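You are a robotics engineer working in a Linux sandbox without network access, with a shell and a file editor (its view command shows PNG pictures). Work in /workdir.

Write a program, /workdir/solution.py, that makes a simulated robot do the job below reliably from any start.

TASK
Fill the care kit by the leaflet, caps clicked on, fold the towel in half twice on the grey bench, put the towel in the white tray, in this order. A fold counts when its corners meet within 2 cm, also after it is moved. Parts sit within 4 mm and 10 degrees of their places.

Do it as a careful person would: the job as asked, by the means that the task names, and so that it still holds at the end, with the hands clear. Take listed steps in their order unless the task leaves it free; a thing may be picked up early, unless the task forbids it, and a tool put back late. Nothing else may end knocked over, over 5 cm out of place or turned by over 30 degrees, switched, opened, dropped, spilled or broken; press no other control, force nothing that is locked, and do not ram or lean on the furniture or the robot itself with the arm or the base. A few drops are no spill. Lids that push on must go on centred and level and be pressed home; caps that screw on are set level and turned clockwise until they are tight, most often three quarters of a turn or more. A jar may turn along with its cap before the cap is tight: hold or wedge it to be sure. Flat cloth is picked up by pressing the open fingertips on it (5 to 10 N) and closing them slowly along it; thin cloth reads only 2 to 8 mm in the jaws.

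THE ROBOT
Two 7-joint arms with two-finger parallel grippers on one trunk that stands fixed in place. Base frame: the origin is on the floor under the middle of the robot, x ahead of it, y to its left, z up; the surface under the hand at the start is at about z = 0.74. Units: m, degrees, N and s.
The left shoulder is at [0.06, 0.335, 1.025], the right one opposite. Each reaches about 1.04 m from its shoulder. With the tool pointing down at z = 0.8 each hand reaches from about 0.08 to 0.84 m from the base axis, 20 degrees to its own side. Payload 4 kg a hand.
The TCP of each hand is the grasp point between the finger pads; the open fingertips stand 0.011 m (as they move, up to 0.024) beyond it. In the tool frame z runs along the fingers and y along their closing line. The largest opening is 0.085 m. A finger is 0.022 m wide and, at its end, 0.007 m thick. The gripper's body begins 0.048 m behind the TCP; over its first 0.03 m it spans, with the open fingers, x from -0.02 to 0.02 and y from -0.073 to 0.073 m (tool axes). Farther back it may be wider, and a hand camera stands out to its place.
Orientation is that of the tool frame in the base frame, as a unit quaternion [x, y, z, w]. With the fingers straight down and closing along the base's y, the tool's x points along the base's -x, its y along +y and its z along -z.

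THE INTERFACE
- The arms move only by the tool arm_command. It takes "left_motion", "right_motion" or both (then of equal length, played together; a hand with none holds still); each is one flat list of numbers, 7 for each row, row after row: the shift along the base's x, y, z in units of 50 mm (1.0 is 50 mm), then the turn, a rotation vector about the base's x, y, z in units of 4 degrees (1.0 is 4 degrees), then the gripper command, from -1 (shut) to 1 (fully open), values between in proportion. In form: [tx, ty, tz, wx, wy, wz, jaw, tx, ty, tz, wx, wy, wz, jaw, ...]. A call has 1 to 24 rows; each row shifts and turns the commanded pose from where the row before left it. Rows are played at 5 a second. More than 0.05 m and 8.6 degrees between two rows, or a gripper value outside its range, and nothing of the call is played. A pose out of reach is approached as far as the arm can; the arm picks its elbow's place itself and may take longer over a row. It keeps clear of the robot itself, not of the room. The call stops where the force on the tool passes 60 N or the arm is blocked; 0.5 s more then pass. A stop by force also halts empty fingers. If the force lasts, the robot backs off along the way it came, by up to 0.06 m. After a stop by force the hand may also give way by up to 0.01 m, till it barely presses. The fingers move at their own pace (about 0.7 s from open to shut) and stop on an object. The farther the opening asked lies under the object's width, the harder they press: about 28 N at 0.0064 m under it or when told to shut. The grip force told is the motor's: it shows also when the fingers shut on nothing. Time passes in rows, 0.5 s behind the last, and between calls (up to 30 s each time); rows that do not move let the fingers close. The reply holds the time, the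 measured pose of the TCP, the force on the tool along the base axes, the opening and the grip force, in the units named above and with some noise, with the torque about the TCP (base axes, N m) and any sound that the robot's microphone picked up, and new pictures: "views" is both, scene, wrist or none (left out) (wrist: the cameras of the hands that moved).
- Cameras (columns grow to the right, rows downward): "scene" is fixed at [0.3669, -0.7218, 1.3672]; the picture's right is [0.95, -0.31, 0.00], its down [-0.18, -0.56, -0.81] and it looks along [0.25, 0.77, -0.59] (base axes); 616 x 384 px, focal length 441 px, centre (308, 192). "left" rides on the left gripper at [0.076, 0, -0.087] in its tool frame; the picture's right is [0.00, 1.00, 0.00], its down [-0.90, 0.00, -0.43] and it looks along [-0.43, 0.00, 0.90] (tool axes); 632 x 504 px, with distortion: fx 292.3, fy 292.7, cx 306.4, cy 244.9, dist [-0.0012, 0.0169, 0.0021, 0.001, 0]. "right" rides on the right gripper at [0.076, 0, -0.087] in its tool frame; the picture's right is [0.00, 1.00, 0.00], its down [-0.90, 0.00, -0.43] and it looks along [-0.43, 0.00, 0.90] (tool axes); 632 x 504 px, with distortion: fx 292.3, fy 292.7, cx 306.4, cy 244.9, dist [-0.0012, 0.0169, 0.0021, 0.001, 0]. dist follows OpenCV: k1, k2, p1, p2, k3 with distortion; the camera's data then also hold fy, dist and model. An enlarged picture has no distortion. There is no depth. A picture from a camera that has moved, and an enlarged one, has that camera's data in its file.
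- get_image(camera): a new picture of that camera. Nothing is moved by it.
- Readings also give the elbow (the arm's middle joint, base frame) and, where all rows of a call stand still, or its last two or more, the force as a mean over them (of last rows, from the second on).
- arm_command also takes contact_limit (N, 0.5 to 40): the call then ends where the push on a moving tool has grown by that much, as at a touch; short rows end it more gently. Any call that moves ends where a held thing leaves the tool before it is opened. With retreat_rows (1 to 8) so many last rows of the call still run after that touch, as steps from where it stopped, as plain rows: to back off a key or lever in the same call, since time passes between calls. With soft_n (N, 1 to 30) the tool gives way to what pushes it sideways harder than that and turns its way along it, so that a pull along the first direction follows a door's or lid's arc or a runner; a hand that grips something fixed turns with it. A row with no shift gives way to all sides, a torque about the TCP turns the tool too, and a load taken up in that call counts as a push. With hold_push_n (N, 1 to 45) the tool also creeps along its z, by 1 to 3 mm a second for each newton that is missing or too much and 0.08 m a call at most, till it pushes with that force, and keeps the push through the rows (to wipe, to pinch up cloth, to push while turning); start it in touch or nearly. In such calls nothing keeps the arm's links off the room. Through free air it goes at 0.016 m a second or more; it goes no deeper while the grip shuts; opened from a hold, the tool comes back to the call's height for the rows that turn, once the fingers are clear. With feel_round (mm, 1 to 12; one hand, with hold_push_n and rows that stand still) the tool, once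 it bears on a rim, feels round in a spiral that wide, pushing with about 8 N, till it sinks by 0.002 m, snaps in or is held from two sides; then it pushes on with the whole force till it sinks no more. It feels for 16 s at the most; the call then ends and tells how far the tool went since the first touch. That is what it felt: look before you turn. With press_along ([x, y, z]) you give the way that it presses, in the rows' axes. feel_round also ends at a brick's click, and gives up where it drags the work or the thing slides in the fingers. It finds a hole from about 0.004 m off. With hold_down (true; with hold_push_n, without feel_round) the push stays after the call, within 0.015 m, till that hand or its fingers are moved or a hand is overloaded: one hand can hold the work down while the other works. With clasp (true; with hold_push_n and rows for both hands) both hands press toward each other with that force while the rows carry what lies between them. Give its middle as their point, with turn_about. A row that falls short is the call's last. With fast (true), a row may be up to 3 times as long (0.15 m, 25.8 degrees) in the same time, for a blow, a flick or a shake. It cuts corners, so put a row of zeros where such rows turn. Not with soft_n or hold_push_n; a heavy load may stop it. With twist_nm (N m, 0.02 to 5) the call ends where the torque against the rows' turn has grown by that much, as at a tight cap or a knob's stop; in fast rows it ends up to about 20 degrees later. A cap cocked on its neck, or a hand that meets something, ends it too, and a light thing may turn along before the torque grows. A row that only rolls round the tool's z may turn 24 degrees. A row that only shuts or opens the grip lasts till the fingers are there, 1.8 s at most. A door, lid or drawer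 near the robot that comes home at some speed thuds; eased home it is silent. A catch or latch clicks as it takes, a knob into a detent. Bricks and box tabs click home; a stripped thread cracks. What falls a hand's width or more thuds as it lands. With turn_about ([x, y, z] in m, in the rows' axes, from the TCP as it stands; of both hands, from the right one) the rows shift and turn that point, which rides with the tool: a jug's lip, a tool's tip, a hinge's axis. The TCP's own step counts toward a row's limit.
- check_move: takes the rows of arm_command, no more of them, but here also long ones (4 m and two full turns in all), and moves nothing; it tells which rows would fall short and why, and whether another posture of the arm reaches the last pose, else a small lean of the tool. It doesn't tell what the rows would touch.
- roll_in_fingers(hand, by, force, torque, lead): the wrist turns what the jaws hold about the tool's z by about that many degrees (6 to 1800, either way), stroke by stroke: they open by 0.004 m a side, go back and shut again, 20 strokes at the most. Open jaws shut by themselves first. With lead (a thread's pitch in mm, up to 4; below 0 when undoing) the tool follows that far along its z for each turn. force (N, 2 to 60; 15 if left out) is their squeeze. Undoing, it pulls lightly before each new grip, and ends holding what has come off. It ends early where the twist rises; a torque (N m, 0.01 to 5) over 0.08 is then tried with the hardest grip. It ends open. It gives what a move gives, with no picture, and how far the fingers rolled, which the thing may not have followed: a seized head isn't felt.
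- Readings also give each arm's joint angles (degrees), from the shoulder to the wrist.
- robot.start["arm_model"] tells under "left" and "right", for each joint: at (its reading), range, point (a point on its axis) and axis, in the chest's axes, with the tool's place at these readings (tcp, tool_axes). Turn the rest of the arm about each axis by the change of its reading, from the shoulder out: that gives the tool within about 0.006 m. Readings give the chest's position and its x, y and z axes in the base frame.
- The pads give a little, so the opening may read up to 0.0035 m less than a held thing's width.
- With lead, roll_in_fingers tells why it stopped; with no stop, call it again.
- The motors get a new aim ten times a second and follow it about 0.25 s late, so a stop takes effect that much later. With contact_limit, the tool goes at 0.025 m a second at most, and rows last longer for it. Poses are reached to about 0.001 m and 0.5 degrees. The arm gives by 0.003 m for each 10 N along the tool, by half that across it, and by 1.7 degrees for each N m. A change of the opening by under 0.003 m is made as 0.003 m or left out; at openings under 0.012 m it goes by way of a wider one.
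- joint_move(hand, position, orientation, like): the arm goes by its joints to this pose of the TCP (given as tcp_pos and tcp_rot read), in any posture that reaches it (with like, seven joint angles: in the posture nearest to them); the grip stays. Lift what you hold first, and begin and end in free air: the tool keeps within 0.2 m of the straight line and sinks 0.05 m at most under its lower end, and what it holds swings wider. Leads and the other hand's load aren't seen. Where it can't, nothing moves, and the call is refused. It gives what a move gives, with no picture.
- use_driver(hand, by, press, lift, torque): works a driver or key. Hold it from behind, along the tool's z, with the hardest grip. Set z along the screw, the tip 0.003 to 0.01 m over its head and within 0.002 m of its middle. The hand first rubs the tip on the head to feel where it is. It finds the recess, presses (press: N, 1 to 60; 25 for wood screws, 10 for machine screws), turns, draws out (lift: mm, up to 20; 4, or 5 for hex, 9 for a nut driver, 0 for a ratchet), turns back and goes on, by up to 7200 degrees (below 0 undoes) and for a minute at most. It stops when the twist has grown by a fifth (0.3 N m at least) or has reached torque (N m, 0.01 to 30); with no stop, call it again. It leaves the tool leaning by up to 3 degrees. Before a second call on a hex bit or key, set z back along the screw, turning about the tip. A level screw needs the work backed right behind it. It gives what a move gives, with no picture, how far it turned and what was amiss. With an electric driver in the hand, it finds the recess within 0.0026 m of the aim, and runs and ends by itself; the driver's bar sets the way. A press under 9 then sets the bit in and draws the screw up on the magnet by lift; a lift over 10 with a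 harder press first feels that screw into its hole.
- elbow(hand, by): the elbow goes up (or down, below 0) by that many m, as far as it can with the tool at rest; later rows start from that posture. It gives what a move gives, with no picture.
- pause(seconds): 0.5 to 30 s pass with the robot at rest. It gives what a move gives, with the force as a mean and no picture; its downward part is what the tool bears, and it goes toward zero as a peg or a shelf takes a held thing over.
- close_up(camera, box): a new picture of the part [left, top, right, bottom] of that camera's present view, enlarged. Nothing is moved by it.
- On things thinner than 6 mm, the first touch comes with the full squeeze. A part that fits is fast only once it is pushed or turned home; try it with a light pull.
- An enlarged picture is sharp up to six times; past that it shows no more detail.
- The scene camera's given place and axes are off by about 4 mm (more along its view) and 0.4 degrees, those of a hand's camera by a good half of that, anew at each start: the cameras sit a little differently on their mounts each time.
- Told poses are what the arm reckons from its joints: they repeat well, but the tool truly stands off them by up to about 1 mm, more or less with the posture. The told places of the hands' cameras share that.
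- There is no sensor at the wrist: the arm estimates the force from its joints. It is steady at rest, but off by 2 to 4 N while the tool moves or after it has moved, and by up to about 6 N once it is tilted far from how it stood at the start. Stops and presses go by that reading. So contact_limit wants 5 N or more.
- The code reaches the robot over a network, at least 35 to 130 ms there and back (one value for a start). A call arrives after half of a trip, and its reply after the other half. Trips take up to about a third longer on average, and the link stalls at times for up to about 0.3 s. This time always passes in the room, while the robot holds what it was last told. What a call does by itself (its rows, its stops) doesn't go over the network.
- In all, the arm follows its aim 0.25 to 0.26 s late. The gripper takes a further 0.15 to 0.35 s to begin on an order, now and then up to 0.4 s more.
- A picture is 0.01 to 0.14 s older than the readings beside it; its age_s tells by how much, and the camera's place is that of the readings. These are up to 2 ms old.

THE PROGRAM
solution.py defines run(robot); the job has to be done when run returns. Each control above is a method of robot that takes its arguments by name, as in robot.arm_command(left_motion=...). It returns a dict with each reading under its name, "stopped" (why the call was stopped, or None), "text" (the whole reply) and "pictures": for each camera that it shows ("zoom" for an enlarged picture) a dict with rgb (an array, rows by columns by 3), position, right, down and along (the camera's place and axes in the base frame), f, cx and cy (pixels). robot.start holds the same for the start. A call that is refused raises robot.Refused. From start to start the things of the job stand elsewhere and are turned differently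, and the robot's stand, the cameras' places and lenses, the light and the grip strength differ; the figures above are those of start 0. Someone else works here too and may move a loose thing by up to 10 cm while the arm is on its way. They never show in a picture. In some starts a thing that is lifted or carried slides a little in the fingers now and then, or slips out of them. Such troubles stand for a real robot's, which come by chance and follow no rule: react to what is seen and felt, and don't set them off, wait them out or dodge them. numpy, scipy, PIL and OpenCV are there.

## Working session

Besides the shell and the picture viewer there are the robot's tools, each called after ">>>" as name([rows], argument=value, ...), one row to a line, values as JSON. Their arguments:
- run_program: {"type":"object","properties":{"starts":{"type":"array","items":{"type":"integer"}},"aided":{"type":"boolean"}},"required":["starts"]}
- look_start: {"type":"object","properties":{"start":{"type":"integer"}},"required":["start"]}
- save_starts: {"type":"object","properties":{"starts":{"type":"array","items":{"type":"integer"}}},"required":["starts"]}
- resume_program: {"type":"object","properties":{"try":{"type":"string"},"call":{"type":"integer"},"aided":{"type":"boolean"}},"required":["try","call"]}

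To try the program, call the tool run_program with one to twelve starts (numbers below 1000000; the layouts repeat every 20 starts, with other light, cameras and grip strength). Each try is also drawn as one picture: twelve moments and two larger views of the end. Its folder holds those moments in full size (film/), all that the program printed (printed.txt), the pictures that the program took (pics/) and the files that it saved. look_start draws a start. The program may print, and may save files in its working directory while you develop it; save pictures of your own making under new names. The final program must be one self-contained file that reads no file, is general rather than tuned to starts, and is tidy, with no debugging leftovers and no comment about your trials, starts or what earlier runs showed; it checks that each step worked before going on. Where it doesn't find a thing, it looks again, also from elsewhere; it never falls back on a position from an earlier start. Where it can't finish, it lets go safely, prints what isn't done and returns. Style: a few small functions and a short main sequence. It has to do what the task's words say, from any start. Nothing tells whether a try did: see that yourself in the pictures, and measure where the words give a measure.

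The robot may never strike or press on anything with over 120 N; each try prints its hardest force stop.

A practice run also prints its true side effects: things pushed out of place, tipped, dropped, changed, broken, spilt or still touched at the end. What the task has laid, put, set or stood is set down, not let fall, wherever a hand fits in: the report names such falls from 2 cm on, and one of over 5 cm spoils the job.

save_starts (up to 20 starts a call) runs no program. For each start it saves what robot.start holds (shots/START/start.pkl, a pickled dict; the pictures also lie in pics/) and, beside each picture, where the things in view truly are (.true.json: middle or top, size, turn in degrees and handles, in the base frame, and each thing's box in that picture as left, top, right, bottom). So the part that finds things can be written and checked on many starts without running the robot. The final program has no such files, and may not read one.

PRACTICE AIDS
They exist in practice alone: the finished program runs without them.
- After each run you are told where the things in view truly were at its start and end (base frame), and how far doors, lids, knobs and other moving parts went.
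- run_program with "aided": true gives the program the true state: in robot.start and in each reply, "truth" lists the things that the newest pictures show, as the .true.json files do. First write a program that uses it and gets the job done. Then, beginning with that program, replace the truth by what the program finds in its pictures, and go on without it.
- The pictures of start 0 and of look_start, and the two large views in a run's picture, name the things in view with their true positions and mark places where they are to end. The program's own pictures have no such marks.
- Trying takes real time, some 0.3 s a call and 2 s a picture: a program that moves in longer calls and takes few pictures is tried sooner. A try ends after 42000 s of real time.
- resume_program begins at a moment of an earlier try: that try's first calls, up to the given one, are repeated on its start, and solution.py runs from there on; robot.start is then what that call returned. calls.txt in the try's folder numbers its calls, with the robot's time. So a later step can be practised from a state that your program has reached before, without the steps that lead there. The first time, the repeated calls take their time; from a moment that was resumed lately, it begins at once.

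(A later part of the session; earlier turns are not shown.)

```bash
cd /workdir && cat src/c_towel.py
```

```text
# ---------------------------------------------------------------- the towel

TOWEL_SIDE = 0.297
PLY = 0.0012
PRESS = 9.0
BITE = 0.044
OVERHANG = 0.027
TILT, FLAT = 45.0, 72.0
AHEAD, DEPTH = 0.028, 0.022
LIP = 0.003
CLEAR_OF_EDGE = ((0.05, 0.09, 40), (0.065, 0.03, FLAT), (0.055, -0.04, 90))
WEDGE = ((0.001, -0.04, 100), (0.001, -0.024, 100), (0.008, -0.014, 100), (0.008, -0.006, 100), (0.0, 0.0, 100), (0.0, 0.001, FLAT))
PEEL = ((0.04, 0.0, 0.03, 40), (0.12, 0.0, 0.04, 0), (0.25, 0.0, 0.042, -35), (0.45, 0.005, 0.042, -40), (0.63, 0.01, 0.042, -40),
        (0.8, 0.015, 0.038, -40), (0.95, 0.015, 0.03, -40), (1.0, 0.015, 0.018, -40), (1.0, 0.0, 0.014, -40))
EDGE_GRIPS = {1: (AHEAD, OVERHANG, 0.0), 2: (0.058, OVERHANG, 0.0), 4: (0.05, 0.037, -8.0)}
STACK_GRIP = (0.024, 0.03)
THICKNESS = {1: (0.0008, 0.00215), 2: (0.0021, 0.006), 4: (0.0034, 0.008)}
X, Y = np.eye(2)


class Spoilt(Exception):
    """The towel is not held or does not lie as it should."""


def bench_edges(corner, camera):
    """The bench's front and left edges, from the corner where they meet; from outside, its side would confuse."""
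    x, y = to_frame(corner, camera)
    run = np.linspace(0.01, 0.4, 60)
    return [(0, -s, BENCH_Z, 1, 0) for s in run[:60 if x > 0 else 1]] + [(s, 0, BENCH_Z, 0, -1) for s in run[:60 if y < 0 else 1]]


def find_bench(picture):
    """The bench's front left corner as a frame, or None."""
    plan = Plan((0.4, 0.3), 0.45, 0.004, BENCH_Z)
    pale = np.clip((plan.draw(picture, balanced(picture)[..., 2].copy()) - 0.55) / 0.25, 0, 1)
    clear = ndimage.minimum_filter(in_view(picture, project(picture, plan.points)), 7)
    front, left = [clear * sign * ndimage.gaussian_filter(pale, 1.0, order=order) for sign, order in ((1, (1, 0)), (-1, (0, 1)))]
    strength = np.minimum(ndimage.uniform_filter1d(front, 31, axis=1, origin=15), ndimage.uniform_filter1d(left, 31, axis=0, origin=-15))
    return np.r_[plan.place(np.unravel_index(strength.argmax(), strength.shape)), 0.0] if strength.max() > 0.1 else None


def warmth(picture, white=None):
    rgb = balanced(picture, white)
    return np.log(rgb[..., 0] / rgb[..., 2])


def towel_mask(picture, white=None):
    """The orange patches of a picture with their paler sheen, but without the wooden floor."""
    warm = warmth(picture, white)
    core = cv2.erode((warm > 0.85).astype(np.uint8), np.ones((3, 3))) > 0
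    mask = core.copy()
    for level in (0.7, 0.55, 0.42, 0.3):
        labels, count = ndimage.label(warm > level)
        sizes = np.bincount(labels.ravel())
        share = np.bincount(labels[mask], minlength=count + 1) / np.maximum(sizes, 1)
        share[0] = 0.0
        mask |= share[labels] > (0.2 if level > 0.6 else 0.65)
    return mask.astype(np.float32)


def lowest_point(picture, white, place, reach):
    """The pixel of the towel's lowest point in a picture, within reach of a place."""
    scale = picture["f"] / np.linalg.norm(place - picture["position"])
    labels = ndimage.label(towel_mask(picture, white), np.ones((3, 3)))[0]
    pixels = np.argwhere((labels > 0) & (np.bincount(labels.ravel())[labels] > 300))[:, ::-1] + 0.5
    pixels = pixels[np.linalg.norm(pixels - project(picture, place), axis=1) < reach * scale]
    if not len(pixels):
        raise Spoilt("no corner hangs from the left hand")
    return pixels[pixels[:, 1] > pixels[:, 1].max() - 0.001 * scale].mean(axis=0) + [0.0, 0.001 * scale]


def outline(plan, mask):
    """The outline of the largest patch, counter-clockwise, one point a millimetre, and its area."""
    contours, _ = cv2.findContours((mask > 0.5).astype(np.uint8), cv2.RETR_EXTERNAL, cv2.CHAIN_APPROX_NONE)
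    if not contours:
        return None, 0.0
    points = plan.place(max(contours, key=cv2.contourArea)[:, 0, ::-1])
    area = 0.5 * np.sum(points[:, 0] * np.roll(points[:, 1], -1) - points[:, 1] * np.roll(points[:, 0], -1))
    points = ndimage.gaussian_filter1d(points[::1 if area > 0 else -1], 1.5, axis=0, mode="wrap")
    points = np.vstack([points, points[:1]])
    run = np.r_[0, np.cumsum(np.linalg.norm(np.diff(points, axis=0), axis=1))]
    even = np.arange(0, max(run[-1], 0.002), 0.001)
    return np.stack([np.interp(even, run, points[:, k]) for k in (0, 1)], axis=1), abs(area)


def line_through(points):
    """A point and the direction of the best line, and the points' scatter about it."""
    middle = points.mean(axis=0)
    direction = np.linalg.svd(points - middle, full_matrices=False)[2][0]
    direction *= np.sign(direction @ (points[-1] - points[0])) or 1.0
    return middle, direction, np.std((points - middle) @ across(direction))


def crossing(p, u, q, v):
    return p + u * ((q - p) @ across(v)) / (u @ across(v))


class Tip:
    """A convex bend of the outline, with how much it looks like a corner of the towel."""

    def __init__(self, points, index):
        self.index = index
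        before = line_through(stretch_of(points, index - 45, 40))
        after = line_through(stretch_of(points, index + 6, 40))
        self.angle = 180.0 - wrap(bearing(after[1]) - bearing(before[1]))
        self.inward = unit(across(before[1]) + across(after[1]))
        self.place = points[index]
        self.quality = 0.0
        if 50 < self.angle < 135:
            apex = crossing(*before[:2], *after[:2])
            gap = np.linalg.norm(apex - points[index])
            self.quality = np.exp(-0.5 * (((self.angle - 90) / 14) ** 2 + (max(gap - 0.003, 0) / 0.004) ** 2
                                          + (max(before[2], after[2]) / 0.0015) ** 2))
            if gap < 0.006:
                self.place = apex


def tips(points):
    if points is None or len(points) < 100:
        return []
    ahead, behind = np.roll(points, -16, axis=0) - points, points - np.roll(points, 16, axis=0)
    turn = np.degrees(np.arctan2(behind[:, 0] * ahead[:, 1] - behind[:, 1] * ahead[:, 0], (ahead * behind).sum(axis=1)))
    peaks = (turn == ndimage.maximum_filter1d(turn, 31, mode="wrap")) & (turn > 28)
    return [Tip(points, int(i)) for i in np.flatnonzero(peaks)]


def tip_near(points, place, inward, reach):
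    """The outermost tip of an outline near a place, or None."""
    found = [t for t in tips(points) if t.inward @ inward > 0.7 and np.linalg.norm(t.place - place) < reach]
    print("   corner", [((t.place * 1000).round().tolist(), round(t.angle), round(float(t.quality), 2)) for t in found])
    return min(found, key=lambda t: t.place @ inward, default=None)


def stretch_of(points, first, count):
    """So many points of the outline from the first on, backward if the count is negative."""
    return points.take(range(first, first + count, np.sign(count)), axis=0, mode="wrap")


def bulge(points):
    """How far a stretch of the outline strays from its chord."""
    return np.abs((points - points[0]) @ across(unit(points[-1] - points[0]))).max()


def near_corners(points, found):
    """The near left and near right corners, if a whole edge runs between them and the right side edge is straight; else None."""
    for right in found:
        if 68 < right.angle < 100 and right.quality > 0.3 and abs(bearing(right.inward) - 45) < 30 \
                and bulge(stretch_of(points, right.index, 110)) < 0.008:
            for left in found:
                run, span = (right.index - left.index) % len(points), np.linalg.norm(left.place - right.place)
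                if 0.272 < span < 0.31 and run < 325 and 60 < left.angle < 115 and bulge(stretch_of(points, left.index, run)) < 0.03:
                    return [Corner(h, t.place, wrap(bearing(t.inward) + SIDE[h] * 45)) for h, t in zip(HANDS, (left, right))]
    return None


def outermost(points, corner, reach):
    """The point of the outline that lies farthest out at a corner, within reach of it, and how much of the corner is missing there."""
    axes = np.array([corner.point(1, 0), corner.point(0, 1)]) - corner.place
    near = [] if points is None else points[np.linalg.norm(points - corner.place, axis=1) < reach]
    if not len(near):
        raise Spoilt("a corner is not where it should be")
    place = near[(near @ axes.sum(axis=0)).argmin()]
    local = (points - place) @ axes.T
    edges = [local[(np.abs(local[:, k] - 0.055) < 0.025) & (local[:, 1 - k] < 0.02), 1 - k] for k in (0, 1)]
    return place, -0.707 * sum(np.median(edge) for edge in edges if len(edge))


def grips(points, found, combed):
    """Pairs of tips to lift the towel by, each with its worth; from the first to the second the towel is on the left.
    A whole edge is best. A corner and a point of one of its edges bring a whole edge out; once the towel is combed,
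    its nearest tip is a corner. A heap is taken by its longest, sharpest lobes."""
    middle, area = points.mean(axis=0), cv2.contourArea(points.astype(np.float32))
    for a in found:
        for b in found:
            run, span = (b.index - a.index) % len(points), np.linalg.norm(b.place - a.place)
            if 0.25 < span < 0.325 and run < 350 and bulge(stretch_of(points, a.index, run)) < 0.025 and area > 0.05 \
                    and max(abs(a.angle - 90), abs(b.angle - 90)) < 28 and max(a.quality, b.quality) > 0.3:
                yield 3 + a.quality + b.quality - abs(span - TOWEL_SIDE) / 0.04, a, b
            elif 0.08 < span and run < len(points) / 2:
                lobes = sum(min(np.linalg.norm(t.place - middle), 0.13) - max(t.angle, 45) / 1000 for t in (a, b))
                yield 10 * lobes - 5 * span - 0.6, a, b
        trailing = combed and a.angle < 115 and a.place[0] < points[:, 0].min() + 0.005
        for way in (1, -1) * int(trailing or a.quality > 0.35):
            arm = next((n for n in range(60, 260, 5) if bulge(stretch_of(points, a.index, way * n)) > 0.004 + 3e-5 * n), 260)
            if arm > 125 or trailing:
                b = Tip(points, (a.index + way * np.clip(arm - 20, 115, 210)) % len(points))
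                b.inward, b.quality = 0.707 * across(way * unit(b.place - a.place)), 0.0
                yield (1 + 0.5 * max(a.quality, trailing) + arm / 400 + 0.15 * (b.place[1] > a.place[1]), *(a, b)[::way])


def ranked(points, found, combed):
    """The grips with their worth, the best first. The near edge, which was combed last, is the likeliest to be clean."""
    options = []
    for worth, a, b in grips(points, found, combed):
        for grip in (Grip(a, b, 1.0), Grip(b, a, -1.0)):
            _, angle, _, inward = grip.line()
            options += [(worth + 0.3 * inward[0] * (worth > 1) - 0.02 * abs(angle - 90) / 90, grip)] * int(abs(angle - 90) < 115)
    return sorted(options, key=lambda option: -option[0])


def quad(points):
    """The outline's outermost points toward its four corners: near left, near right, far left, far right."""
    turn = cv2.minAreaRect((points * 1000).astype(np.float32))[2]
    ahead = heading((turn + 45) % 90 - 45)
    return np.array([points[np.argmax(points @ (x * ahead + y * across(ahead)))] for x in (-1, 1) for y in (1, -1)])


def neat(points, area, length):
    """Whether an outline is that of the towel folded to half its side by this length, with nothing standing out."""
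    sides = np.sort(cv2.minAreaRect((points * 1000).astype(np.float32))[1]) / 1000 if area > 0.01 else np.zeros(2)
    print("   neat", (sides * 1000).round().tolist(), round(area, 4), round(area / max(sides.prod(), 1e-6), 3))
    return (np.abs(sides - [TOWEL_SIDE / 2, length] - 0.008) < 0.022).all() and area > 0.82 * sides.prod()


def touch_pose(xy, up, yaw, lean, opening):
    """The pose with the lowest edge of the fingertips up above the bench at xy."""
    p = pose(at_height(xy, BENCH_Z + up), yaw, lean, opening)
    return changed(p, 0.009 * np.sin(np.radians(np.linalg.norm(lean))) * UP - finger_length(opening) * rotation(p).apply(UP))


def level_pose(hand, xy, up, yaw, opening=0.0, lean=(0.0, 0.0)):
    """The touch pose, leant further as the arm's reach needs; open fingertips stay level."""
    away = unit(xy - SHOULDER[hand][:2])
    p = within_reach(hand, touch_pose(xy, up, yaw, lean, opening), heading(yaw) * np.sign(heading(yaw) @ away) if opening else away)
    return touch_pose(xy, up, yaw, p[4:6], opening)


def pad_pose(corner, layers):
    """The left hand with its open fingertips just inside a near left corner of so many layers: one behind the other,
    or, to turn the folded towel, on both sides of its diagonal."""
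    if layers == 4:
        return level_pose("left", corner.point(0.068, 0.074), layers * PLY, 135 + corner.angle, OPEN)
    p = touch_pose(corner.point(0.06, 0.047), layers * PLY, 270 + corner.angle, (0.0, 0.0), OPEN)
    return within_reach("left", p, heading(corner.angle))


def fingertip(p, side=0.0):
    """The point between the fingertips or, with a side, the end of that pad."""
    return p[:3] + rotation(p).apply([0.0, side * p[6] / 2, finger_length(p[6])])


def opened(p, opening, side=0.0):
    """The pose with another opening in which that fingertip keeps its place."""
    new = changed(p, opening=opening)
    return changed(new, fingertip(p, side) - fingertip(new, side))


def face_pose(hand, xy, up, angle, opening=0.0, tilt=TILT, roll=0.0, back=0.0):
    """The hand at its own side of the towel, whose side edges run at angle, with the fingers leant inward
    by tilt and backward by back. The end of the lower pad is up above the bench at xy."""
    p = pose(UP, 180 + angle + SIDE[hand] * roll, tilt * heading(angle - SIDE[hand] * 90) - back * heading(angle), opening)
    return changed(p, at_height(xy, BENCH_Z + up) - fingertip(p, -SIDE[hand]))


def eased(hand, poses_of):
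    """The poses that poses_of gives for the least backward lean at which the arm is at ease in them all."""
    options = map(poses_of, sorted(range(-20, 40), key=abs))
    return next((poses for poses in options if all(at_ease(hand, p) for p in poses)), poses_of(0))


def easy_face_pose(hand, xy, up, angle, tilt=TILT, roll=0.0, back=0.0):
    return eased(hand, lambda more: [face_pose(hand, xy, up, angle, 0.0, tilt, roll, back + more)])[0]


class Corner:
    """A near corner of the towel on a hand's side."""

    def __init__(self, hand, place, angle):
        self.hand, self.place, self.angle = hand, place, angle

    def point(self, ahead, inward):
        return self.place + ahead * heading(self.angle) + inward * heading(self.angle - SIDE[self.hand] * 90)


class Grip:
    """A tip for each hand. The towel lies to the right of the line from the right hand to the left one, if the way is 1."""
    inset = {"left": 0.026, "right": 0.026}

    def __init__(self, left, right, way):
        self.ends, self.way = {"left": left, "right": right}, way

    def line(self):
        """Centre, angle and span of two pinches just inside the tips, and the direction into the towel."""
        left, right = [t.place + self.inset[h] * t.inward for h, t in self.ends.items()]
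        return (left + right) / 2, 90 + wrap(bearing(left - right) - 90), np.linalg.norm(left - right), -self.way * across(unit(left - right))
```

```bash
cd /workdir && sed -n 1,270p src/d_fold.py
```

```text
class Pinches:
    """Both hands upright on a line of the towel. The line's angle is the bearing from the right hand to the left."""
    length = TOWEL_SIDE - BITE

    def __init__(self, centre, angle, span, end_centre):
        self.span, self.turn, self.room = span, {}, 0.155
        for hand in HANDS:
            ends = [(a, easy_yaw(hand, self.point(hand, c, a))) for c, a in ((centre, angle), (end_centre, 90))]
            twist = {turn: max(abs(a + turn - easy) for a, easy in ends) for turn in range(-360, 541, 180)}
            outward = [turn for turn in twist if (turn % 360 == 180) == (hand == "left") and twist[turn] < 140]
            turn = min(outward or twist, key=twist.get)
            self.turn[hand] = min([turn + skew for skew in (0, 15, -15, 30, -30, 45, -45)], key=lambda t: max(
                18, np.linalg.norm(level_pose(hand, self.point(hand, centre, angle), 0.0, angle + t, BITE)[4:6])))
            self.room = self.room if outward else 0.22

    def point(self, hand, centre, angle):
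        return centre + SIDE[hand] * self.span / 2 * heading(angle)

    def poses(self, centre, angle, up, opening=0.0, tilt=(0.0, 0.0)):
        """The hands lean apart as they need room."""
        apart = np.clip((self.room - self.span) * 160, 0, 18)
        return {h: level_pose(h, self.point(h, centre, angle), up, angle + turn, opening,
                              tilt - SIDE[h] * apart * heading(angle + turn) * np.sign(heading(turn)[0]))
                for h, turn in self.turn.items()}

    def hanging(self, x, y, up):
        return self.poses(np.array([x, y - 0.4 * max(0.26 - self.span, 0.0)]), 90, up, tilt=X * np.clip((x - 0.26) * 200, -20, 0))


class Faces:
    """Both hands on the corners of an edge, which they hold from the sides by its faces."""
    length = TOWEL_SIDE - AHEAD
    span = TOWEL_SIDE - 2 * DEPTH - 0.012

    def poses(self, centre, angle, up, turned):
        """The hands roll, so that the towel leaves them ahead (turned 0), downward (1) or backward (2)."""
        tilt = TILT + np.interp(turned, [0.0, 1.0, 1.5], [0, 10, -5])
        return {h: easy_face_pose(h, centre + SIDE[h] * self.span / 2 * heading(angle), up, angle - 90, tilt, 80 * turned, 8 * turned)
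                for h in HANDS}

    def hanging(self, x, y, up):
        return self.poses(np.array([x, y]), 90, up, 1.0)


def laying_way(centre, angle):
    """Poses of the right hand, which holds the folded towel by its corners, from over a place till it lies there."""
    diagonal = heading(angle + 45)
    end = Corner("right", centre - 0.1 * diagonal, angle).point(*STACK_GRIP)
    way = [easy_face_pose("right", end + 0.158 * along * diagonal, 0.017 + 0.147 * rise, angle + 45 * turned, 48 - 3 * turned, 90 * turned)
           for along, rise, turned in ((1.0, 1.8, 1.0), (1.0, 1.0, 1.0), (0.7, 0.8, 0.85), (0.4, 0.58, 0.55), (0.15, 0.3, 0.2), (0.0, 0.0, 0.0))]
    return [{"right": p} for p in way]


class Towel:
    def __init__(self, arms):
        self.arms = arms
        self.front = self.left = self.spot = None
        self.passes = 0

    # ------------------------------------------------------------ looking

    def view(self, target, distance, yaw, lean=9.0, off_axis=16.5, outward=None, **others):
        """The left hand's picture of a place on the bench."""
        p = within_reach("left", view_pose("left", at_height(target, BENCH_Z), distance, yaw, lean, off_axis), outward)
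        self.arms.move({"left": p, **others}, step=0.05, rest=1, views="wrist")
        return self.arms.seen("left")

    def survey_bench(self):
        """Measure the bench's front and left edges, and the left camera's mounting."""
        for target, yaw in (((0.42, 0.28), 270), ((0.35, 0.25), 180), ((0.45, 0.5), 270), ((0.45, 0.1), 270)):
            pictures = [self.view(target, 0.52, yaw)]
            guess = find_bench(pictures[0])
            if guess is None:
                continue
            pictures += [self.view(guess[:2] + place, 0.26, yaw, 0, 20, X)
                         for place, yaw in (((0.14, -0.05), 270), ((0.07, -0.1), 180), ((0.14, -0.06), 90))]
            corner, mount, share = fit_edges(bench_edges, [dict(p, rgb=p["rgb"][..., 2:].repeat(3, axis=2)) for p in pictures],
                                             guess, np.zeros(6), 0.012)
            print("bench", corner.round(4).tolist(), (mount * 1000).round(1), round(share, 2))
            if share > 0.6:
                self.arms.mount["left"] = mount
                self.front, self.left = from_frame(corner, [0.0, -0.15])[0], from_frame(corner, [0.12, 0.0])[1]
                self.spot = np.array([np.clip(0.36, self.front + 0.035, self.front + 0.085) + TOWEL_SIDE / 2, self.left - 0.17])
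                return
        raise Failed("the bench's edges were not found")

    def park(self, y):
        """The right hand's waiting pose. A twisted arm is lifted and brought there at once."""
        arms, p = self.arms, pose([0.48, y, BENCH_Z + 0.28], 205)
        if arms.twisted("right"):
            here = arms.pose["right"]
            arms.go("right", within_reach("right", changed(here, -0.04 * np.r_[Y, 0.0], z=max(here[2], BENCH_Z + 0.22), opening=OPEN)), step=0.05)
            arms.untwist("right", p)
        return p

    def shape(self, picture, centre, half):
        """Outline and area of the towel round a place. Beyond the bench's edges, the floor is of a warm colour too."""
        plan = Plan(centre, half, 0.001, BENCH_Z + 0.003)
        on_bench = (plan.points[..., 0] > self.front + 0.003) & (plan.points[..., 1] < self.left - 0.003)
        return outline(plan, plan.draw(picture, warmth(picture)) > np.where(on_bench, 0.45, 0.85))

    def shape_below(self, place, distance=0.24):
        """The towel's outline and area round a place, seen from straight above."""
        yaw = 90 if self.arms.pose["left"][3] < 150 else 270
        points, area = self.shape(self.view(place, distance, yaw, 0, 20, X), place, 0.17)
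        self.note("find")
        if area < 0.002:
            raise Spoilt("the towel is not where it should be")
        return points, area

    def look(self, centre, room=0.0):
        """Outline and area of the towel, seen from above."""
        yaw = min((180, 270), key=lambda y: abs(y - self.arms.pose["left"][3]))
        picture = self.view(centre, 0.45, yaw, right=self.park(min(centre[1] - 0.38, -0.25) - room))
        self.arms.untwist("right")
        return self.shape(picture, centre, 0.35)

    def locate(self):
        """The towel's outline and area from right above it. It is looked for where it is laid out, then round about."""
        for place in self.spot + [(0.0, -0.02), (0.0, -0.25), (0.2, 0.0), (-0.15, 0.0)]:
            points, area = self.look(place)
            if area > 0.004:
                middle = points.mean(axis=0)
                return self.look(middle) if np.linalg.norm(middle - place) > 0.08 else (points, area)
        raise Failed("the towel was not found on the bench")

    def find(self, corner, reach):
        """The corner as it is seen from straight above."""
        tip = tip_near(self.shape_below(corner.point(0.02, 0.02))[0], corner.place, heading(corner.angle - SIDE[corner.hand] * 45), reach)
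        if tip is None:
            raise Spoilt("a corner is not where it should be")
        return Corner(corner.hand, tip.place, wrap(bearing(tip.inward) + SIDE[corner.hand] * 45))

    # ------------------------------------------------------------ handling cloth

    def sweep(self, poses, opening, sides):
        """Work the fingers slowly to an opening while one fingertip of each hand keeps its place."""
        paths, steps = {}, int(max(abs(opening - p[6]) for p in poses.values()) / 0.007) + 1
        for h, p in poses.items():
            gaps = p[6] + np.clip(np.arange(-1, steps + 2) / steps, 0, 1) * (opening - p[6])
            sway = 0.0006 * rotation(p).apply([1.0, 0.0, 0.0])
            paths[h] = [changed(opened(p, gaps[k], sides[h]), sway * (k % 2), opening=gaps[k + 1]) for k in range(steps + 2)]
        if self.arms.play(paths):
            self.arms.move({h: path[-1] for h, path in paths.items()}, rest=2)

    def press(self, poses, force):
        """Set the fingertips down. Returns the poses in which they press with that force."""
        arms = self.arms
        arms.move({h: changed(p, 0.025 * UP) for h, p in poses.items()}, step=0.025, rest=2)
        free = {h: arms.force(h)[2] for h in poses}
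        poses = {h: changed(p, -(0.001 + 0.0003 * force) * UP) for h, p in poses.items()}
        arms.move({h: changed(p, 0.012 * UP) for h, p in poses.items()}, poses, step=0.02, rest=2)
        return {h: changed(p, np.clip((arms.force(h)[2] - free[h] - force) * 0.0003, -0.003, 0.006) * UP) for h, p in poses.items()}

    def glide(self, *goals, speed=0.02, rest=0, **options):
        """Move through the goals with a gentle start and stop, so that the towel does not swing."""
        hands = list(goals[0])
        nodes = np.array([[self.arms.pose[h] for h in hands]] + [[goal[h] for h in hands] for goal in goals])
        spans = np.abs(np.diff(nodes, axis=0))
        cost = np.maximum(np.linalg.norm(spans[..., :3], axis=-1) / speed,
                          (spans[..., 3] + np.linalg.norm(spans[..., 4:6], axis=-1)) / 8).max(axis=1)
        run = np.r_[0, np.cumsum(cost + 1e-6)]
        pace = np.r_[np.convolve(np.ones(int(np.ceil(run[-1]))), np.ones(4) / 4), np.zeros(rest)]
        reached = np.cumsum(pace) / pace.sum() * run[-1]
        return self.arms.play({h: [np.array([np.interp(r, run, column) for column in nodes[:, k].T]) for r in reached]
                               for k, h in enumerate(hands)}, **options)

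    def gripping(self, hand):
        return self.arms.pose[hand][6] == 0.0 and self.arms.width(hand) > 0.0005

    def carry(self, *goals, **options):
        """Glide with the towel in every hand that moves."""
        why = self.glide(*goals, **options)
        if why or not all(map(self.gripping, goals[0])):
            raise Spoilt(why or "the towel is not in the fingers")

    def let_go(self, hands, opening):
        """Open the fingers, draw them back and go up."""
        arms = self.arms
        arms.move({h: changed(arms.pose[h], opening=opening) for h in hands}, rest=1)
        back = {h: within_reach(h, changed(arms.pose[h], -0.05 * rotation(arms.pose[h]).apply(UP))) for h in hands}
        arms.move(back, {h: within_reach(h, changed(p, 0.05 * UP)) for h, p in back.items()}, step=0.025)

    def withdraw(self, uppers, way=0.035, rise=0.003):
        """Lift the upper fingers, which are on these sides, and draw the lower ones out from under the towel."""
        arms = self.arms
        self.sweep({h: arms.pose[h] for h in uppers}, 0.018, {h: -side for h, side in uppers.items()})
        back = {h: within_reach(h, changed(arms.pose[h], at_height(-way * unit(arms.pose[h][4:6]), rise))) for h in uppers}
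        arms.move(back, step=0.012)
        arms.move({h: within_reach(h, changed(p, 0.08 * UP)) for h, p in back.items()}, rest=1)
        self.note("off")

    def put_down(self):
        """Let go of the towel, in the middle of the free part of the bench if the hands hold it up, and go up."""
        arms = self.arms
        shut = [h for h in HANDS if arms.pose[h][6] == 0.0]
        ends = [fingertip(arms.pose[h]) for h in shut if self.gripping(h)]
        if any(end[2] > BENCH_Z + 0.04 for end in ends):
            middle = np.mean(ends, axis=0)
            shift = at_height(self.spot - middle[:2], 0.0)
            self.glide(*[{h: within_reach(h, changed(arms.pose[h], step)) for h in shut} for step in (
                0.04 * UP, shift - 0.06 * np.r_[X, 0.0] + 0.04 * UP, shift + np.r_[0.06 * X, BENCH_Z + 0.05 - middle[2]])], speed=0.03)
        if shut:
            self.let_go(shut, 0.05)

    def push(self, stops, force):
        """Set the left hand's open fingertips on the towel and take it through the stops, each a dict of poses by hand."""
        arms, start = self.arms, stops[0]["left"]
        arms.go("left", changed(start, 0.1 * UP), step=0.05)
        arms.untwist("left")
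        sunk = self.press({"left": start}, force)["left"][:3] - start[:3]
        self.glide(*[dict(stop, left=changed(stop["left"], sunk)) for stop in stops], speed=0.015)
        arms.go("left", changed(stops[-1]["left"], 0.02 * UP), changed(stops[-1]["left"], 0.08 * UP), step=0.03)
        self.note("slid")

    def at_edge(self, x, out, up, opening, tilt=FLAT):
        """The left hand, held nearly flat, with the end of its lower pad so far out from the bench's left edge."""
        return face_pose("left", np.array([x, self.left + out]), up, 0.0, opening, tilt)

    def take_left(self, place, layers):
        """Wedge the left hand's lower finger under what droops over the left edge beside a corner's place, and shut.
        If what it gets is not as thick as so many layers, it lets go again. Returns whether it holds them."""
        arms, x = self.arms, place[0] + EDGE_GRIPS[layers][0]
        clear = [self.at_edge(x, out, up, 0.078, tilt) for out, up, tilt in CLEAR_OF_EDGE]
        arms.go("left", *clear, step=0.04)
        arms.go("left", *[self.at_edge(x, LIP + out, up, 0.078, tilt) for out, up, tilt in WEDGE], step=0.012, rest=1)
        self.note("under")
        self.sweep({"left": arms.pose["left"]}, 0.0, {"left": -1.0})
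        arms.go("left", arms.pose["left"], rest=1)
        self.note("gripped")
        if THICKNESS[layers][0] < arms.width("left") < THICKNESS[layers][1]:
            return True
        self.sweep({"left": arms.pose["left"]}, 0.03, {"left": -1.0})
        arms.go("left", *clear[::-1], step=0.025)
        return False

    def pulls(self, corner, layers, follow=None):
        """Pull a corner of so many layers out over the bench's left edge and yield its place; if that is not enough, do it
        again. A right hand that holds the towel follows by the pose that follow gives. The folded towel is measured by
        its inner side, for it slides off if it is pulled too far."""
        _, out, angle = EDGE_GRIPS[layers]
        end = Corner("left", np.array([max(corner.place[0], 0.31, self.front + 0.05), self.left + out]), angle)
        for _ in range(3):
            stops = [{"left": pad_pose(c, layers)} for c in (corner, end)]
            if follow:
                stops[0]["right"], stops[1]["right"] = self.arms.pose["right"], follow(end)
            self.push(stops, 6.0)
            points = self.shape_below(end.point(0.02, 0.075 if layers == 4 else 0.035), 0.3 if layers == 4 else 0.24)[0]
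            x = (points[np.abs(points[:, 1] - self.left + 0.012) < 0.012, 0] - (out + 0.024) * heading(angle)[1]).min(initial=end.place[0])
            beside = points[np.abs(points[:, 0] - x - 0.035) < 0.035, 1]
            y = beside.min(initial=9.0) + TOWEL_SIDE / 2 + 0.011 if layers == 4 else beside.max(initial=-9.0)
            print("   edge", round(x - end.place[0], 3), "overhang", round(y - self.left, 3), round(beside.max(initial=-9.0) - self.left, 3))
            if abs(y - self.left) > 0.08 or abs(x - end.place[0]) > 0.05:
                break
            if -0.016 < y - end.place[1] < 0.013:
                yield np.array([x, end.place[1]])
            corner = Corner("left", np.array([x, y + 0.006]), angle)
        raise Spoilt("the left hand did not get the towel's edge")

    def take_right(self, corner):
        """The left hand pinches the right side edge up. The right hand looks at the corner that then hangs free
        from two sides, and shuts on it."""
        arms, yaw = self.arms, 270 + corner.angle
        pinch = touch_pose(corner.point(0.07 + BITE / 2, 0.028), PLY, yaw, (0.0, 0.0), BITE)
        lifted = touch_pose(corner.point(0.065, 0.028), 0.095, yaw, -35 * heading(corner.angle + 90), 0.0)
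        tip = at_height(corner.point(0.03, -0.017), BENCH_Z + 0.035)

        def round_tip(back, *shifts):
```

```bash
cd /workdir && sed -n 271,540p src/d_fold.py; cat src/e_main.py; cat exp_towel15.py
```

```text
            p = face_pose("right", tip, 0.0, corner.angle, 0.0, 55, -65, back)
            return [changed(p, tip + rotation(p).apply(np.add([AHEAD, 0.0, DEPTH], shift)) - fingertip(p), opening=0.07) for shift in shifts]

        wait, *views = eased("right", lambda back: round_tip(back, (0.03, 0.0, -0.13), (-0.01, 0.025, -0.07), (-0.01, -0.025, -0.07)))
        arms.move({"left": changed(pinch, 0.08 * UP), "right": wait}, step=0.05)
        self.sweep(self.press({"left": pinch}, PRESS), 0.0, {"left": -1.0})
        self.carry({"left": lifted})
        pictures, pixels = [], []
        for view in views:
            arms.go("right", view, step=0.025, rest=2, views="wrist")
            self.note("flank")
            wide = arms.seen("right")
            pictures.append(arms.close_up("right", wide, tip, 0.055))
            pixels.append(lowest_point(pictures[-1], bench_colour(wide), tip, 0.05))
        expected, (tip, miss) = tip, triangulate(pictures, pixels, tip)
        print("   flank", ((tip - expected) * 1000).round().tolist(), round(miss * 1000, 1))
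        self.note("tip", tip)
        if miss > 0.004 or np.linalg.norm(tip - expected) > 0.05 or tip[2] < BENCH_Z + 0.01:
            raise Spoilt("no corner hangs from the left hand")
        before, grip = eased("right", lambda back: round_tip(back, (0.0, 0.0, -0.05), (0.0, 0.0, 0.0)))
        arms.go("right", before, grip, step=0.015, rest=1, contact_limit=15)
        arms.go("right", changed(grip, opening=0.0), rest=1)
        self.note("rightgrip")
        self.let_go(["left"], 0.04)
        self.carry({"right": easy_face_pose("right", corner.point(AHEAD - 0.01, DEPTH + 0.01), 0.022, corner.angle)})

    # ------------------------------------------------------------ spreading

    def raised(self, hold, centre, angle):
        """The way up from two pinches to where the towel hangs free."""
        top = np.array([self.front + 0.08, self.spot[1]])
        return [hold.poses(centre + share * (top - centre), angle + share * (90 - angle), up)
                for share, up in ((0.3, 0.16), (0.65, 0.26))] + [hold.hanging(*top, hold.length + 0.047)]

    def approach(self, hold, centre, angle):
        """The way to just above two pinches."""
        poses = hold.poses(centre, angle, 0.1, BITE)
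        return {h: within_reach(h, changed(p, at_height(0.03 * SIDE[h] * heading(angle), 0.08))) for h, p in poses.items()}, poses

    def choose_grip(self, options, skip):
        """The best pair of tips that the hands can take and lay out, after skipping so many."""
        usable = []
        for worth, grip in options[:12]:
            centre, angle, span, _ = grip.line()
            hold = Pinches(centre, angle, span, self.spot)
            ok = self.arms.reaches(*self.approach(hold, centre, angle), hold.poses(centre, angle, 0.0, BITE), *self.raised(hold, centre, angle))
            print("option", round(worth, 2), (centre * 1000).round().tolist(), round(angle), round(span, 3), hold.turn, ok)
            usable += [(grip, hold)] * ok
            if len(usable) > skip:
                break
        if not usable:
            raise Failed("the towel shows no edge that the hands can take")
        return usable[-1]

    def comb(self, hold):
        """Pull the hanging towel taut between the hands, and draw it onto the bench over the front edge."""
        arms, y, top = self.arms, self.spot[1], hold.length + 0.047
        self.note("lifted")
        before = hold.span - np.linalg.norm(fingertip(arms.pose["left"]) - fingertip(arms.pose["right"]))
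        hold.span += 0.12
        arms.move(hold.hanging(self.front + 0.08, y, top), step=0.005, contact_limit=5)
        hold.span = before + np.linalg.norm(fingertip(arms.pose["left"]) - fingertip(arms.pose["right"])) - 0.005
        print("span", round(hold.span, 3))
        self.carry(hold.hanging(self.front + 0.06, y, top))
        self.carry(*[hold.hanging(self.front + x, y, up) for x, up in ((-0.035, top - 0.02), (-0.035, top - 0.11), (0.12, 0.09))],
                   hold.hanging(self.spot[0] - TOWEL_SIDE / 2 + hold.length - 0.015, y, 0.055), rest=1)
        self.passes += 1
        self.note("drawn")

    def lay_out(self, grip, hold):
        """Pinch the towel up by two tips, comb it and let go. The inner fingers keep their place as they shut."""
        arms = self.arms
        above, near = self.approach(hold, *grip.line()[:2])
        arms.move(above, step=0.05)
        for hand in HANDS:
            arms.untwist(hand)
        arms.move(near, step=0.05, rest=2, views="wrist")
        grip.ends = {h: t.quality > 0.1 and tip_near(self.shape(arms.seen(h), t.place, 0.16)[0], t.place, t.inward, 0.015) or t
                     for h, t in grip.ends.items()}
        centre, angle, hold.span, inward = grip.line()
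        poses = self.press(hold.poses(centre, angle, PLY / 2, BITE, inward * np.degrees(PLY / BITE)), PRESS)
        self.note("pressed")
        self.sweep(poses, 0.0, {h: np.round(rotation(p).apply([0.0, 1.0, 0.0])[:2] @ inward * 0.7) for h, p in poses.items()})
        self.note("shut")
        hold.span -= 0.008
        self.carry(hold.poses(centre + inward * BITE / 2, angle, 0.04), speed=0.02)
        self.carry(*self.raised(hold, centre, angle), speed=0.04)
        self.comb(hold)
        self.glide(hold.hanging(arms.pose["left"][0] + 0.02, self.spot[1], 0.005), rest=1)
        self.let_go(HANDS, 0.06)

    def spread(self):
        """Lay the towel out till its near corners are clean. Returns them."""
        best, stalled, combed = 0.0, 0, False
        for _ in range(4):
            points, area = self.locate()
            self.note(f"look area {area:.4f}")
            best, stalled = max(best, area), 0 if area > best + 0.003 or area > 0.078 else stalled + 1
            found = [t for t in tips(points) if t.place[0] > self.front + 0.003 and t.place[1] < self.left - 0.003]
            print([((t.place * 1000).round().tolist(), round(t.angle), round(float(t.quality), 2)) for t in found if t.angle < 125])
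            corners = near_corners(points, found)
            if corners and area > 0.052:
                return corners
            try:
                self.lay_out(*self.choose_grip(ranked(points, found, combed), stalled // 2 % 2))
                combed = True
            except Spoilt as trouble:
                print("SPOILT", trouble)
                self.put_down()
                combed = False
        raise Failed("the towel could not be spread out")

    # ------------------------------------------------------------ folding

    def take_edge(self, left, right):
        """Take the near corners by their faces, the right one first, lift the towel and comb it."""
        arms, hold = self.arms, Faces()
        self.take_right(self.find(right, 0.03))
        self.note("right off")
        for place in self.pulls(self.find(left, 0.1), 1, lambda end: easy_face_pose("right", end.point(AHEAD, 0.262), 0.022, 0.0)):
            if self.take_left(place, 1):
                break
        self.note("left off")
        ends = [fingertip(arms.pose[h])[:2] for h in HANDS]
        centre, angle, top = np.mean(ends, axis=0), bearing(ends[0] - ends[1]), np.array([self.front + 0.08, self.spot[1]])
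        self.carry({h: changed(arms.pose[h], 0.015 * UP) for h in HANDS}, hold.poses(centre, angle, 0.04, 0.0))
        self.note("held")
        self.carry(*[hold.poses(centre + share * (top - centre), angle + share * (90 - angle), up, turned)
                     for share, up, turned in ((0.3, 0.16, 0.8), (1.0, hold.length + 0.047, 1.0))], speed=0.04)
        self.comb(hold)
        return hold

    def lay_flat(self, hold):
        """Lay the edge that the hands hold down beyond the rest, and let go."""
        self.carry(hold.poses(self.spot + (TOWEL_SIDE / 2 - AHEAD + 0.005) * X, 90, 0.027, 1.35))
        self.let_go(HANDS, 0.05)

    def draw_out(self):
        """Bring the towel to lie flat with its far edge in the hands. Each pass swaps the near and the far edge, and the
        corners that the heap was pinched by stay creased: they must be in the hands now, so that they end up inside."""
        hold = self.take_edge(*self.spread())
        if self.passes % 2 == 0:
            self.lay_flat(hold)
            hold = self.take_edge(*self.spread())
        return hold

    def first_fold(self, hold):
        """Lay the far edge, which the hands hold, onto the near one. If its corners are not clean, it is laid back.
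        The hands stop short by what the corners creep on when they are let go."""
        arms, radius = self.arms, TOWEL_SIDE / 2 - AHEAD
        near = {h: fingertip(arms.pose[h])[:2] + (0.045 - hold.length) * X + SIDE[h] * 0.02 * Y for h in HANDS}
        uneven = (hold.span + 0.005 + 2 * DEPTH - TOWEL_SIDE) / 2

        def arc(turn):
            left, right = near["left"] + [0.009, 0.004], near["right"] + [-0.002, 0.002]
            along, ahead = unit(left - right), AHEAD + radius * (1 + heading(turn)[0])
            return hold.poses((left + right) / 2 - ahead * across(along) + uneven * along, bearing(along),
                              0.011 + 0.7 * radius * heading(turn)[1], np.interp(turn, [8, 45, 75, 170], [1.5, 1.0, 1.0, 0.0]))

        for turns, reach in (((45, 60, 75, 90, 105), 0.09), ((120, 140), 0.04)):
            self.carry(*map(arc, turns), rest=1, views="wrist")
            self.note("arc")
            seen = {h: outermost(self.shape(arms.seen(h), near[h], 0.16)[0], Corner(h, near[h], 0.0), reach) for h in HANDS}
            near = {h: place for h, (place, _) in seen.items()}
            self.note("near", seen)
        if max(gap for _, gap in seen.values()) > 0.013 or not 0.272 < np.linalg.norm(near["left"] - near["right"]) < 0.31 \
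                or abs(uneven) > 0.008:
            self.carry(*map(arc, (120, 90, 60, 45)), speed=0.03)
            self.lay_flat(hold)
            raise Spoilt("the corners are not clean")
        self.carry(arc(155), arc(168), arc(180), speed=0.012, rest=1)
        self.note("landed")
        self.withdraw(SIDE)

    def second_fold(self):
        """Pull the left end over the bench's edge, grip it and peel it over onto the right end. Returns the corners there.
        It lands a little too far back and is drawn forward, which pulls its free part straight."""
        points, area = self.look(self.spot - 0.075 * X, 0.3)
        self.note("FOLD1")
        if not neat(points, area, TOWEL_SIDE):
            raise Spoilt("the first fold is askew")
        corners = quad(points)
        angle = bearing(corners[0] - corners[1]) - 90
        for end in self.pulls(Corner("left", self.find(Corner("left", corners[0], angle), 0.03).place, angle), 2):
            near = self.find(Corner("right", end - 0.285 * Y, 0.0), 0.05).place
            self.note("stack", near)
            if self.take_left(end, 2):
                break
        self.note("left off")
        start, corners = fingertip(self.arms.pose["left"])[:2], Corner("right", near, bearing(end - near) - 90)
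        goal = corners.point(start[0] - end[0] - 0.004, end[1] - start[1] + 0.004)
        way = [{"left": face_pose("left", start + share * (goal - start) + aside * X, up, share * corners.angle, 0.0, tilt)}
               for share, aside, up, tilt in PEEL]
        self.carry(*way[:-4])
        self.carry(*way[-4:], speed=0.015, rest=1)
        self.note("over")
        self.withdraw({"left": -1.0})
        return corners

    # ------------------------------------------------------------ stowing

    def check_folded(self, corners):
        """Look whether the towel is a neat square. Returns its corners as they are seen."""
        points, area = self.shape_below(corners.point(0.075, 0.075), 0.3)
        self.note("FOLD2")
        tip = tip_near(points, corners.place, heading(corners.angle + 45), 0.04)
        if not neat(points, area, TOWEL_SIDE / 2) or tip is None:
            raise Spoilt("the second fold is askew")
        return Corner("right", tip.place, (cv2.minAreaRect((points * 1000).astype(np.float32))[2] + 45) % 90 - 45)

    def pick_folded(self, corners):
        """Turn the folded towel's open side out over the left edge, and take it with the left hand. Returns the corners' place."""
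        return next(place for place in self.pulls(Corner("left", corners.place, corners.angle + 90), 4) if self.take_left(place, 4))

    def hand_over(self, place):
        """Lift the folded towel, whose corners lie at a place beside the left hand's fingers, and pass them to the right hand."""
        arms, angle = self.arms, EDGE_GRIPS[4][2]
        self.note("left off")
        start, top = fingertip(arms.pose["left"])[:2], np.array([max(0.4, self.front + 0.12), self.left - 0.22])
        self.carry(*[{"left": face_pose("left", start + share * (top - start), up, 0.0, 0.0, tilt, roll)} for share, up, tilt, roll in (
            (0.0, 0.02, FLAT, 0), (0.1, 0.08, 60, 20), (0.35, 0.19, 45, 70), (1.0, 0.29, TILT + angle, 90))], speed=0.03)
        tips = fingertip(arms.pose["left"]) + rotation(arms.pose["left"]).apply([place[0] - start[0], 0.0, start[1] - place[1]])
        self.note("tip", tips)
        facing = face_pose("right", top, 0.29, 0.0, 0.0, TILT, 90)
        for further in (0.0, 0.008):
            grip = changed(facing, tips + rotation(facing).apply([STACK_GRIP[0] + further, 0.0, STACK_GRIP[1]]) - fingertip(facing))
            arms.go("right", changed(grip, rotation(grip).apply(-0.07 * UP), opening=0.07), step=0.05)
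            self.note("offered")
            arms.go("right", changed(grip, opening=0.07), step=0.02, rest=1)
            arms.go("right", grip, rest=1)
            self.note("right off")
            if arms.width("right") > THICKNESS[4][0]:
                self.let_go(["left"], 0.03)
                arms.go("left", changed(arms.pose["left"], 0.12 * np.r_[Y, 0.0]))
                self.note("passed")
                return
            self.let_go(["right"], 0.07)
        raise Spoilt("the right hand did not get all layers")

    def lay_in(self, tray):
        """Lay the towel that hangs in the right hand into the tray's empty part, the hand clear of the foam's side."""
        arms, centre = self.arms, from_frame(tray, POCKET)
        easy = easy_yaw("right", centre)
        ways = [laying_way(centre, easy - 157 + wrap(tray[2] + side - easy + 157)) for side in (0, 90, -90)]

        def strain(way):
            poses = [goal["right"] for goal in way]
            return max(abs(stretch("right", p) - 0.48) for p in poses) + max(abs(p[3] - easy) for p in poses) / 1500

        print("ways", [round(strain(way), 2) for way in ways])
        way = next((way for way in sorted(ways, key=strain) if arms.reaches(*way)), None)
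        if way is None:
            raise Spoilt("the tray is out of reach")
        self.carry(way[0], speed=0.03, rest=2)
        self.note("overtray")
        self.carry(*way[1:], speed=0.018, rest=1)
        self.note("laid")
        self.withdraw({"right": -1.0}, 0.045, 0.01)

    def check_stowed(self, tray):
        """Look whether the towel lies in the tray's empty part as a neat square."""
        arms, centre = self.arms, from_frame(tray, POCKET)
        arms.go("right", within_reach("right", changed(arms.pose["right"], z=BENCH_Z + 0.17)))
        view = view_pose("right", at_height(centre, BENCH_Z), 0.3, arms.pose["right"][3], 0, 20)
        arms.go("right", within_reach("right", view), rest=1, views="wrist")
        points, area = self.shape(arms.seen("right"), centre, 0.14)
        self.note("END")
        if not neat(points, area, TOWEL_SIDE / 2) or np.abs(to_frame(tray, points) - POCKET).max() > 0.1:
            raise Failed("the towel does not lie neatly in the tray")


# ---------------------------------------------------------------- the job

def fold_and_stow(towel, kit, undone):
    """Fold the towel twice and lay it in the tray. What goes wrong is put down and begun anew."""
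    towel.survey_bench()
    for _ in range(4):
        undone[:] = STEPS[1:]
        try:
            towel.first_fold(towel.draw_out())
            corners = towel.check_folded(towel.second_fold())
            undone.pop(0)
            tray = kit.locate_tray()
            towel.hand_over(towel.pick_folded(corners))
            towel.lay_in(tray)
            towel.check_stowed(tray)
            return undone.clear()
        except Spoilt as trouble:
            print("Beginning anew:", trouble)
            towel.put_down()
    raise Failed("the towel went wrong again and again")


def run(robot):
    arms = Arms(robot)
    kit, towel, undone = Kit(arms), Towel(arms), list(STEPS)
    try:
        kit.fill()
        fold_and_stow(towel, kit, undone)
    except (Failed, robot.Refused) as why:
        print(f"Not done: {', '.join(undone)} ({why}).")
import sys; sys.path.insert(0,'/workdir')
import os, sol, dev, json, pickle, glob, copy
from sol import *
dev.install(sol)
CFG={}
def corners(self):
    t=dev.truth(self.arms.reply,'towel') or dev.PICS.get('truth')
    return np.array(t['own_corners'])
def nearest(self,p):
    c=corners(self); return c[np.linalg.norm(c-p,axis=1).argmin()]
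def in_tool(p,c): return rotation(p).inv().apply(c-fingertip(p))
mm=lambda v:(np.asarray(v)*1000).round().astype(int).tolist()
# tag: (hand whose fingertips the scene camera enlarges or 'c' for the corners, hand cameras to take)
SHOTS={'lifted':(None,[]),'gripped':(None,['left']),'FOLD1':(None,[]),'FOLD2':(None,[]),'look':(None,[]),'END':(None,[]),
       'laid':(None,[]),'off':(None,[]),'find':(None,[]),'arc':(None,[]),'over':('left',[]),'offered':(None,['right'])}
def note(self,tag,value=None):
    arms=self.arms; c=corners(self); arms.mount['scene']=np.zeros(6); CFG['towel']=self
    if tag=='tip': return dev.log('   tip err',mm(value-nearest(self,value)))
    if tag.endswith(' off'):
        p=arms.pose[tag.split()[0]]; d=np.linalg.norm(c-fingertip(p),axis=1)
        return dev.log('   ',tag,[mm(in_tool(p,k)) for k in c[d<max(0.1,d.min()+1e-6)]],'w',round(arms.width(tag.split()[0])*1000,1))
    if tag=='near':
        b=c[np.argsort(c[:,2])[:2]]; b=b[np.argsort(-b[:,1])]
        return dev.log('   near err',[(mm(value[h][0]-b[k,:2]),'z',mm(b[k,2]-0.74),'gap',mm(value[h][1])) for k,h in enumerate(HANDS)],mm(np.linalg.norm(value['left'][0]-value['right'][0])))
    if tag=='stack':
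        return dev.log('   stack err',[mm(value-k[:2]) for k in c[np.argsort(c[:,1])[:2]]])
    dev.note(self,tag); tag=tag.split()[0]
    if tag=='look':
        CFG.setdefault('t0',arms.reply['t'])
        if arms.reply['t']-CFG['t0']>LIMIT: raise Failed('dev time limit')
    if tag not in SHOTS: return
    who,cams=SHOTS[tag]; pics={h:p for h,p in (arms.reply.get('pictures') or {}).items() if h in HANDS}; zoom={}
    if who:
        point=c.mean(axis=0) if who=='c' else fingertip(arms.pose[who])-0.04*UP
        zoom['scene']=arms.close_up('scene',arms.robot.start['pictures']['scene'],point,0.16)
    for h in cams:
        if h not in pics: pics[h]=arms.robot.get_image(camera=h)['pictures'][h]
    n=len(glob.glob('snap_*.pkl'))
    pickle.dump(dict(tag=tag,t=arms.reply['t'],wide={h:remounted(p,arms.mount[h]) for h,p in pics.items()},zoom=zoom,corners=c,pose={h:p.copy() for h,p in arms.pose.items()}),open(f'snap_{n:02d}_{tag}.pkl','wb'))
Towel.note=note
KIT=False
real_survey=Towel.survey_bench
def survey(self):
    CFG['towel']=self; dev.log('KIT done',self.arms.reply['t']); real_survey(self)
Towel.survey_bench=survey
if not KIT:
    Kit.fill=lambda self:None
    Kit.locate_tray=lambda self:np.array([CFG['towel'].front+0.24,CFG['towel'].left-0.23,0.0])
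real_check=Towel.check_stowed
def check(self,tray):
    try: real_check(self,tray)
    finally: dev.log('in tray',mm(to_frame(tray,corners(self))-POCKET))
Towel.check_stowed=check
def run(robot):
    dev.watch(robot,None); dev.count_pics(robot); CFG.clear()
    sol.run(robot)
LIMIT=205
```

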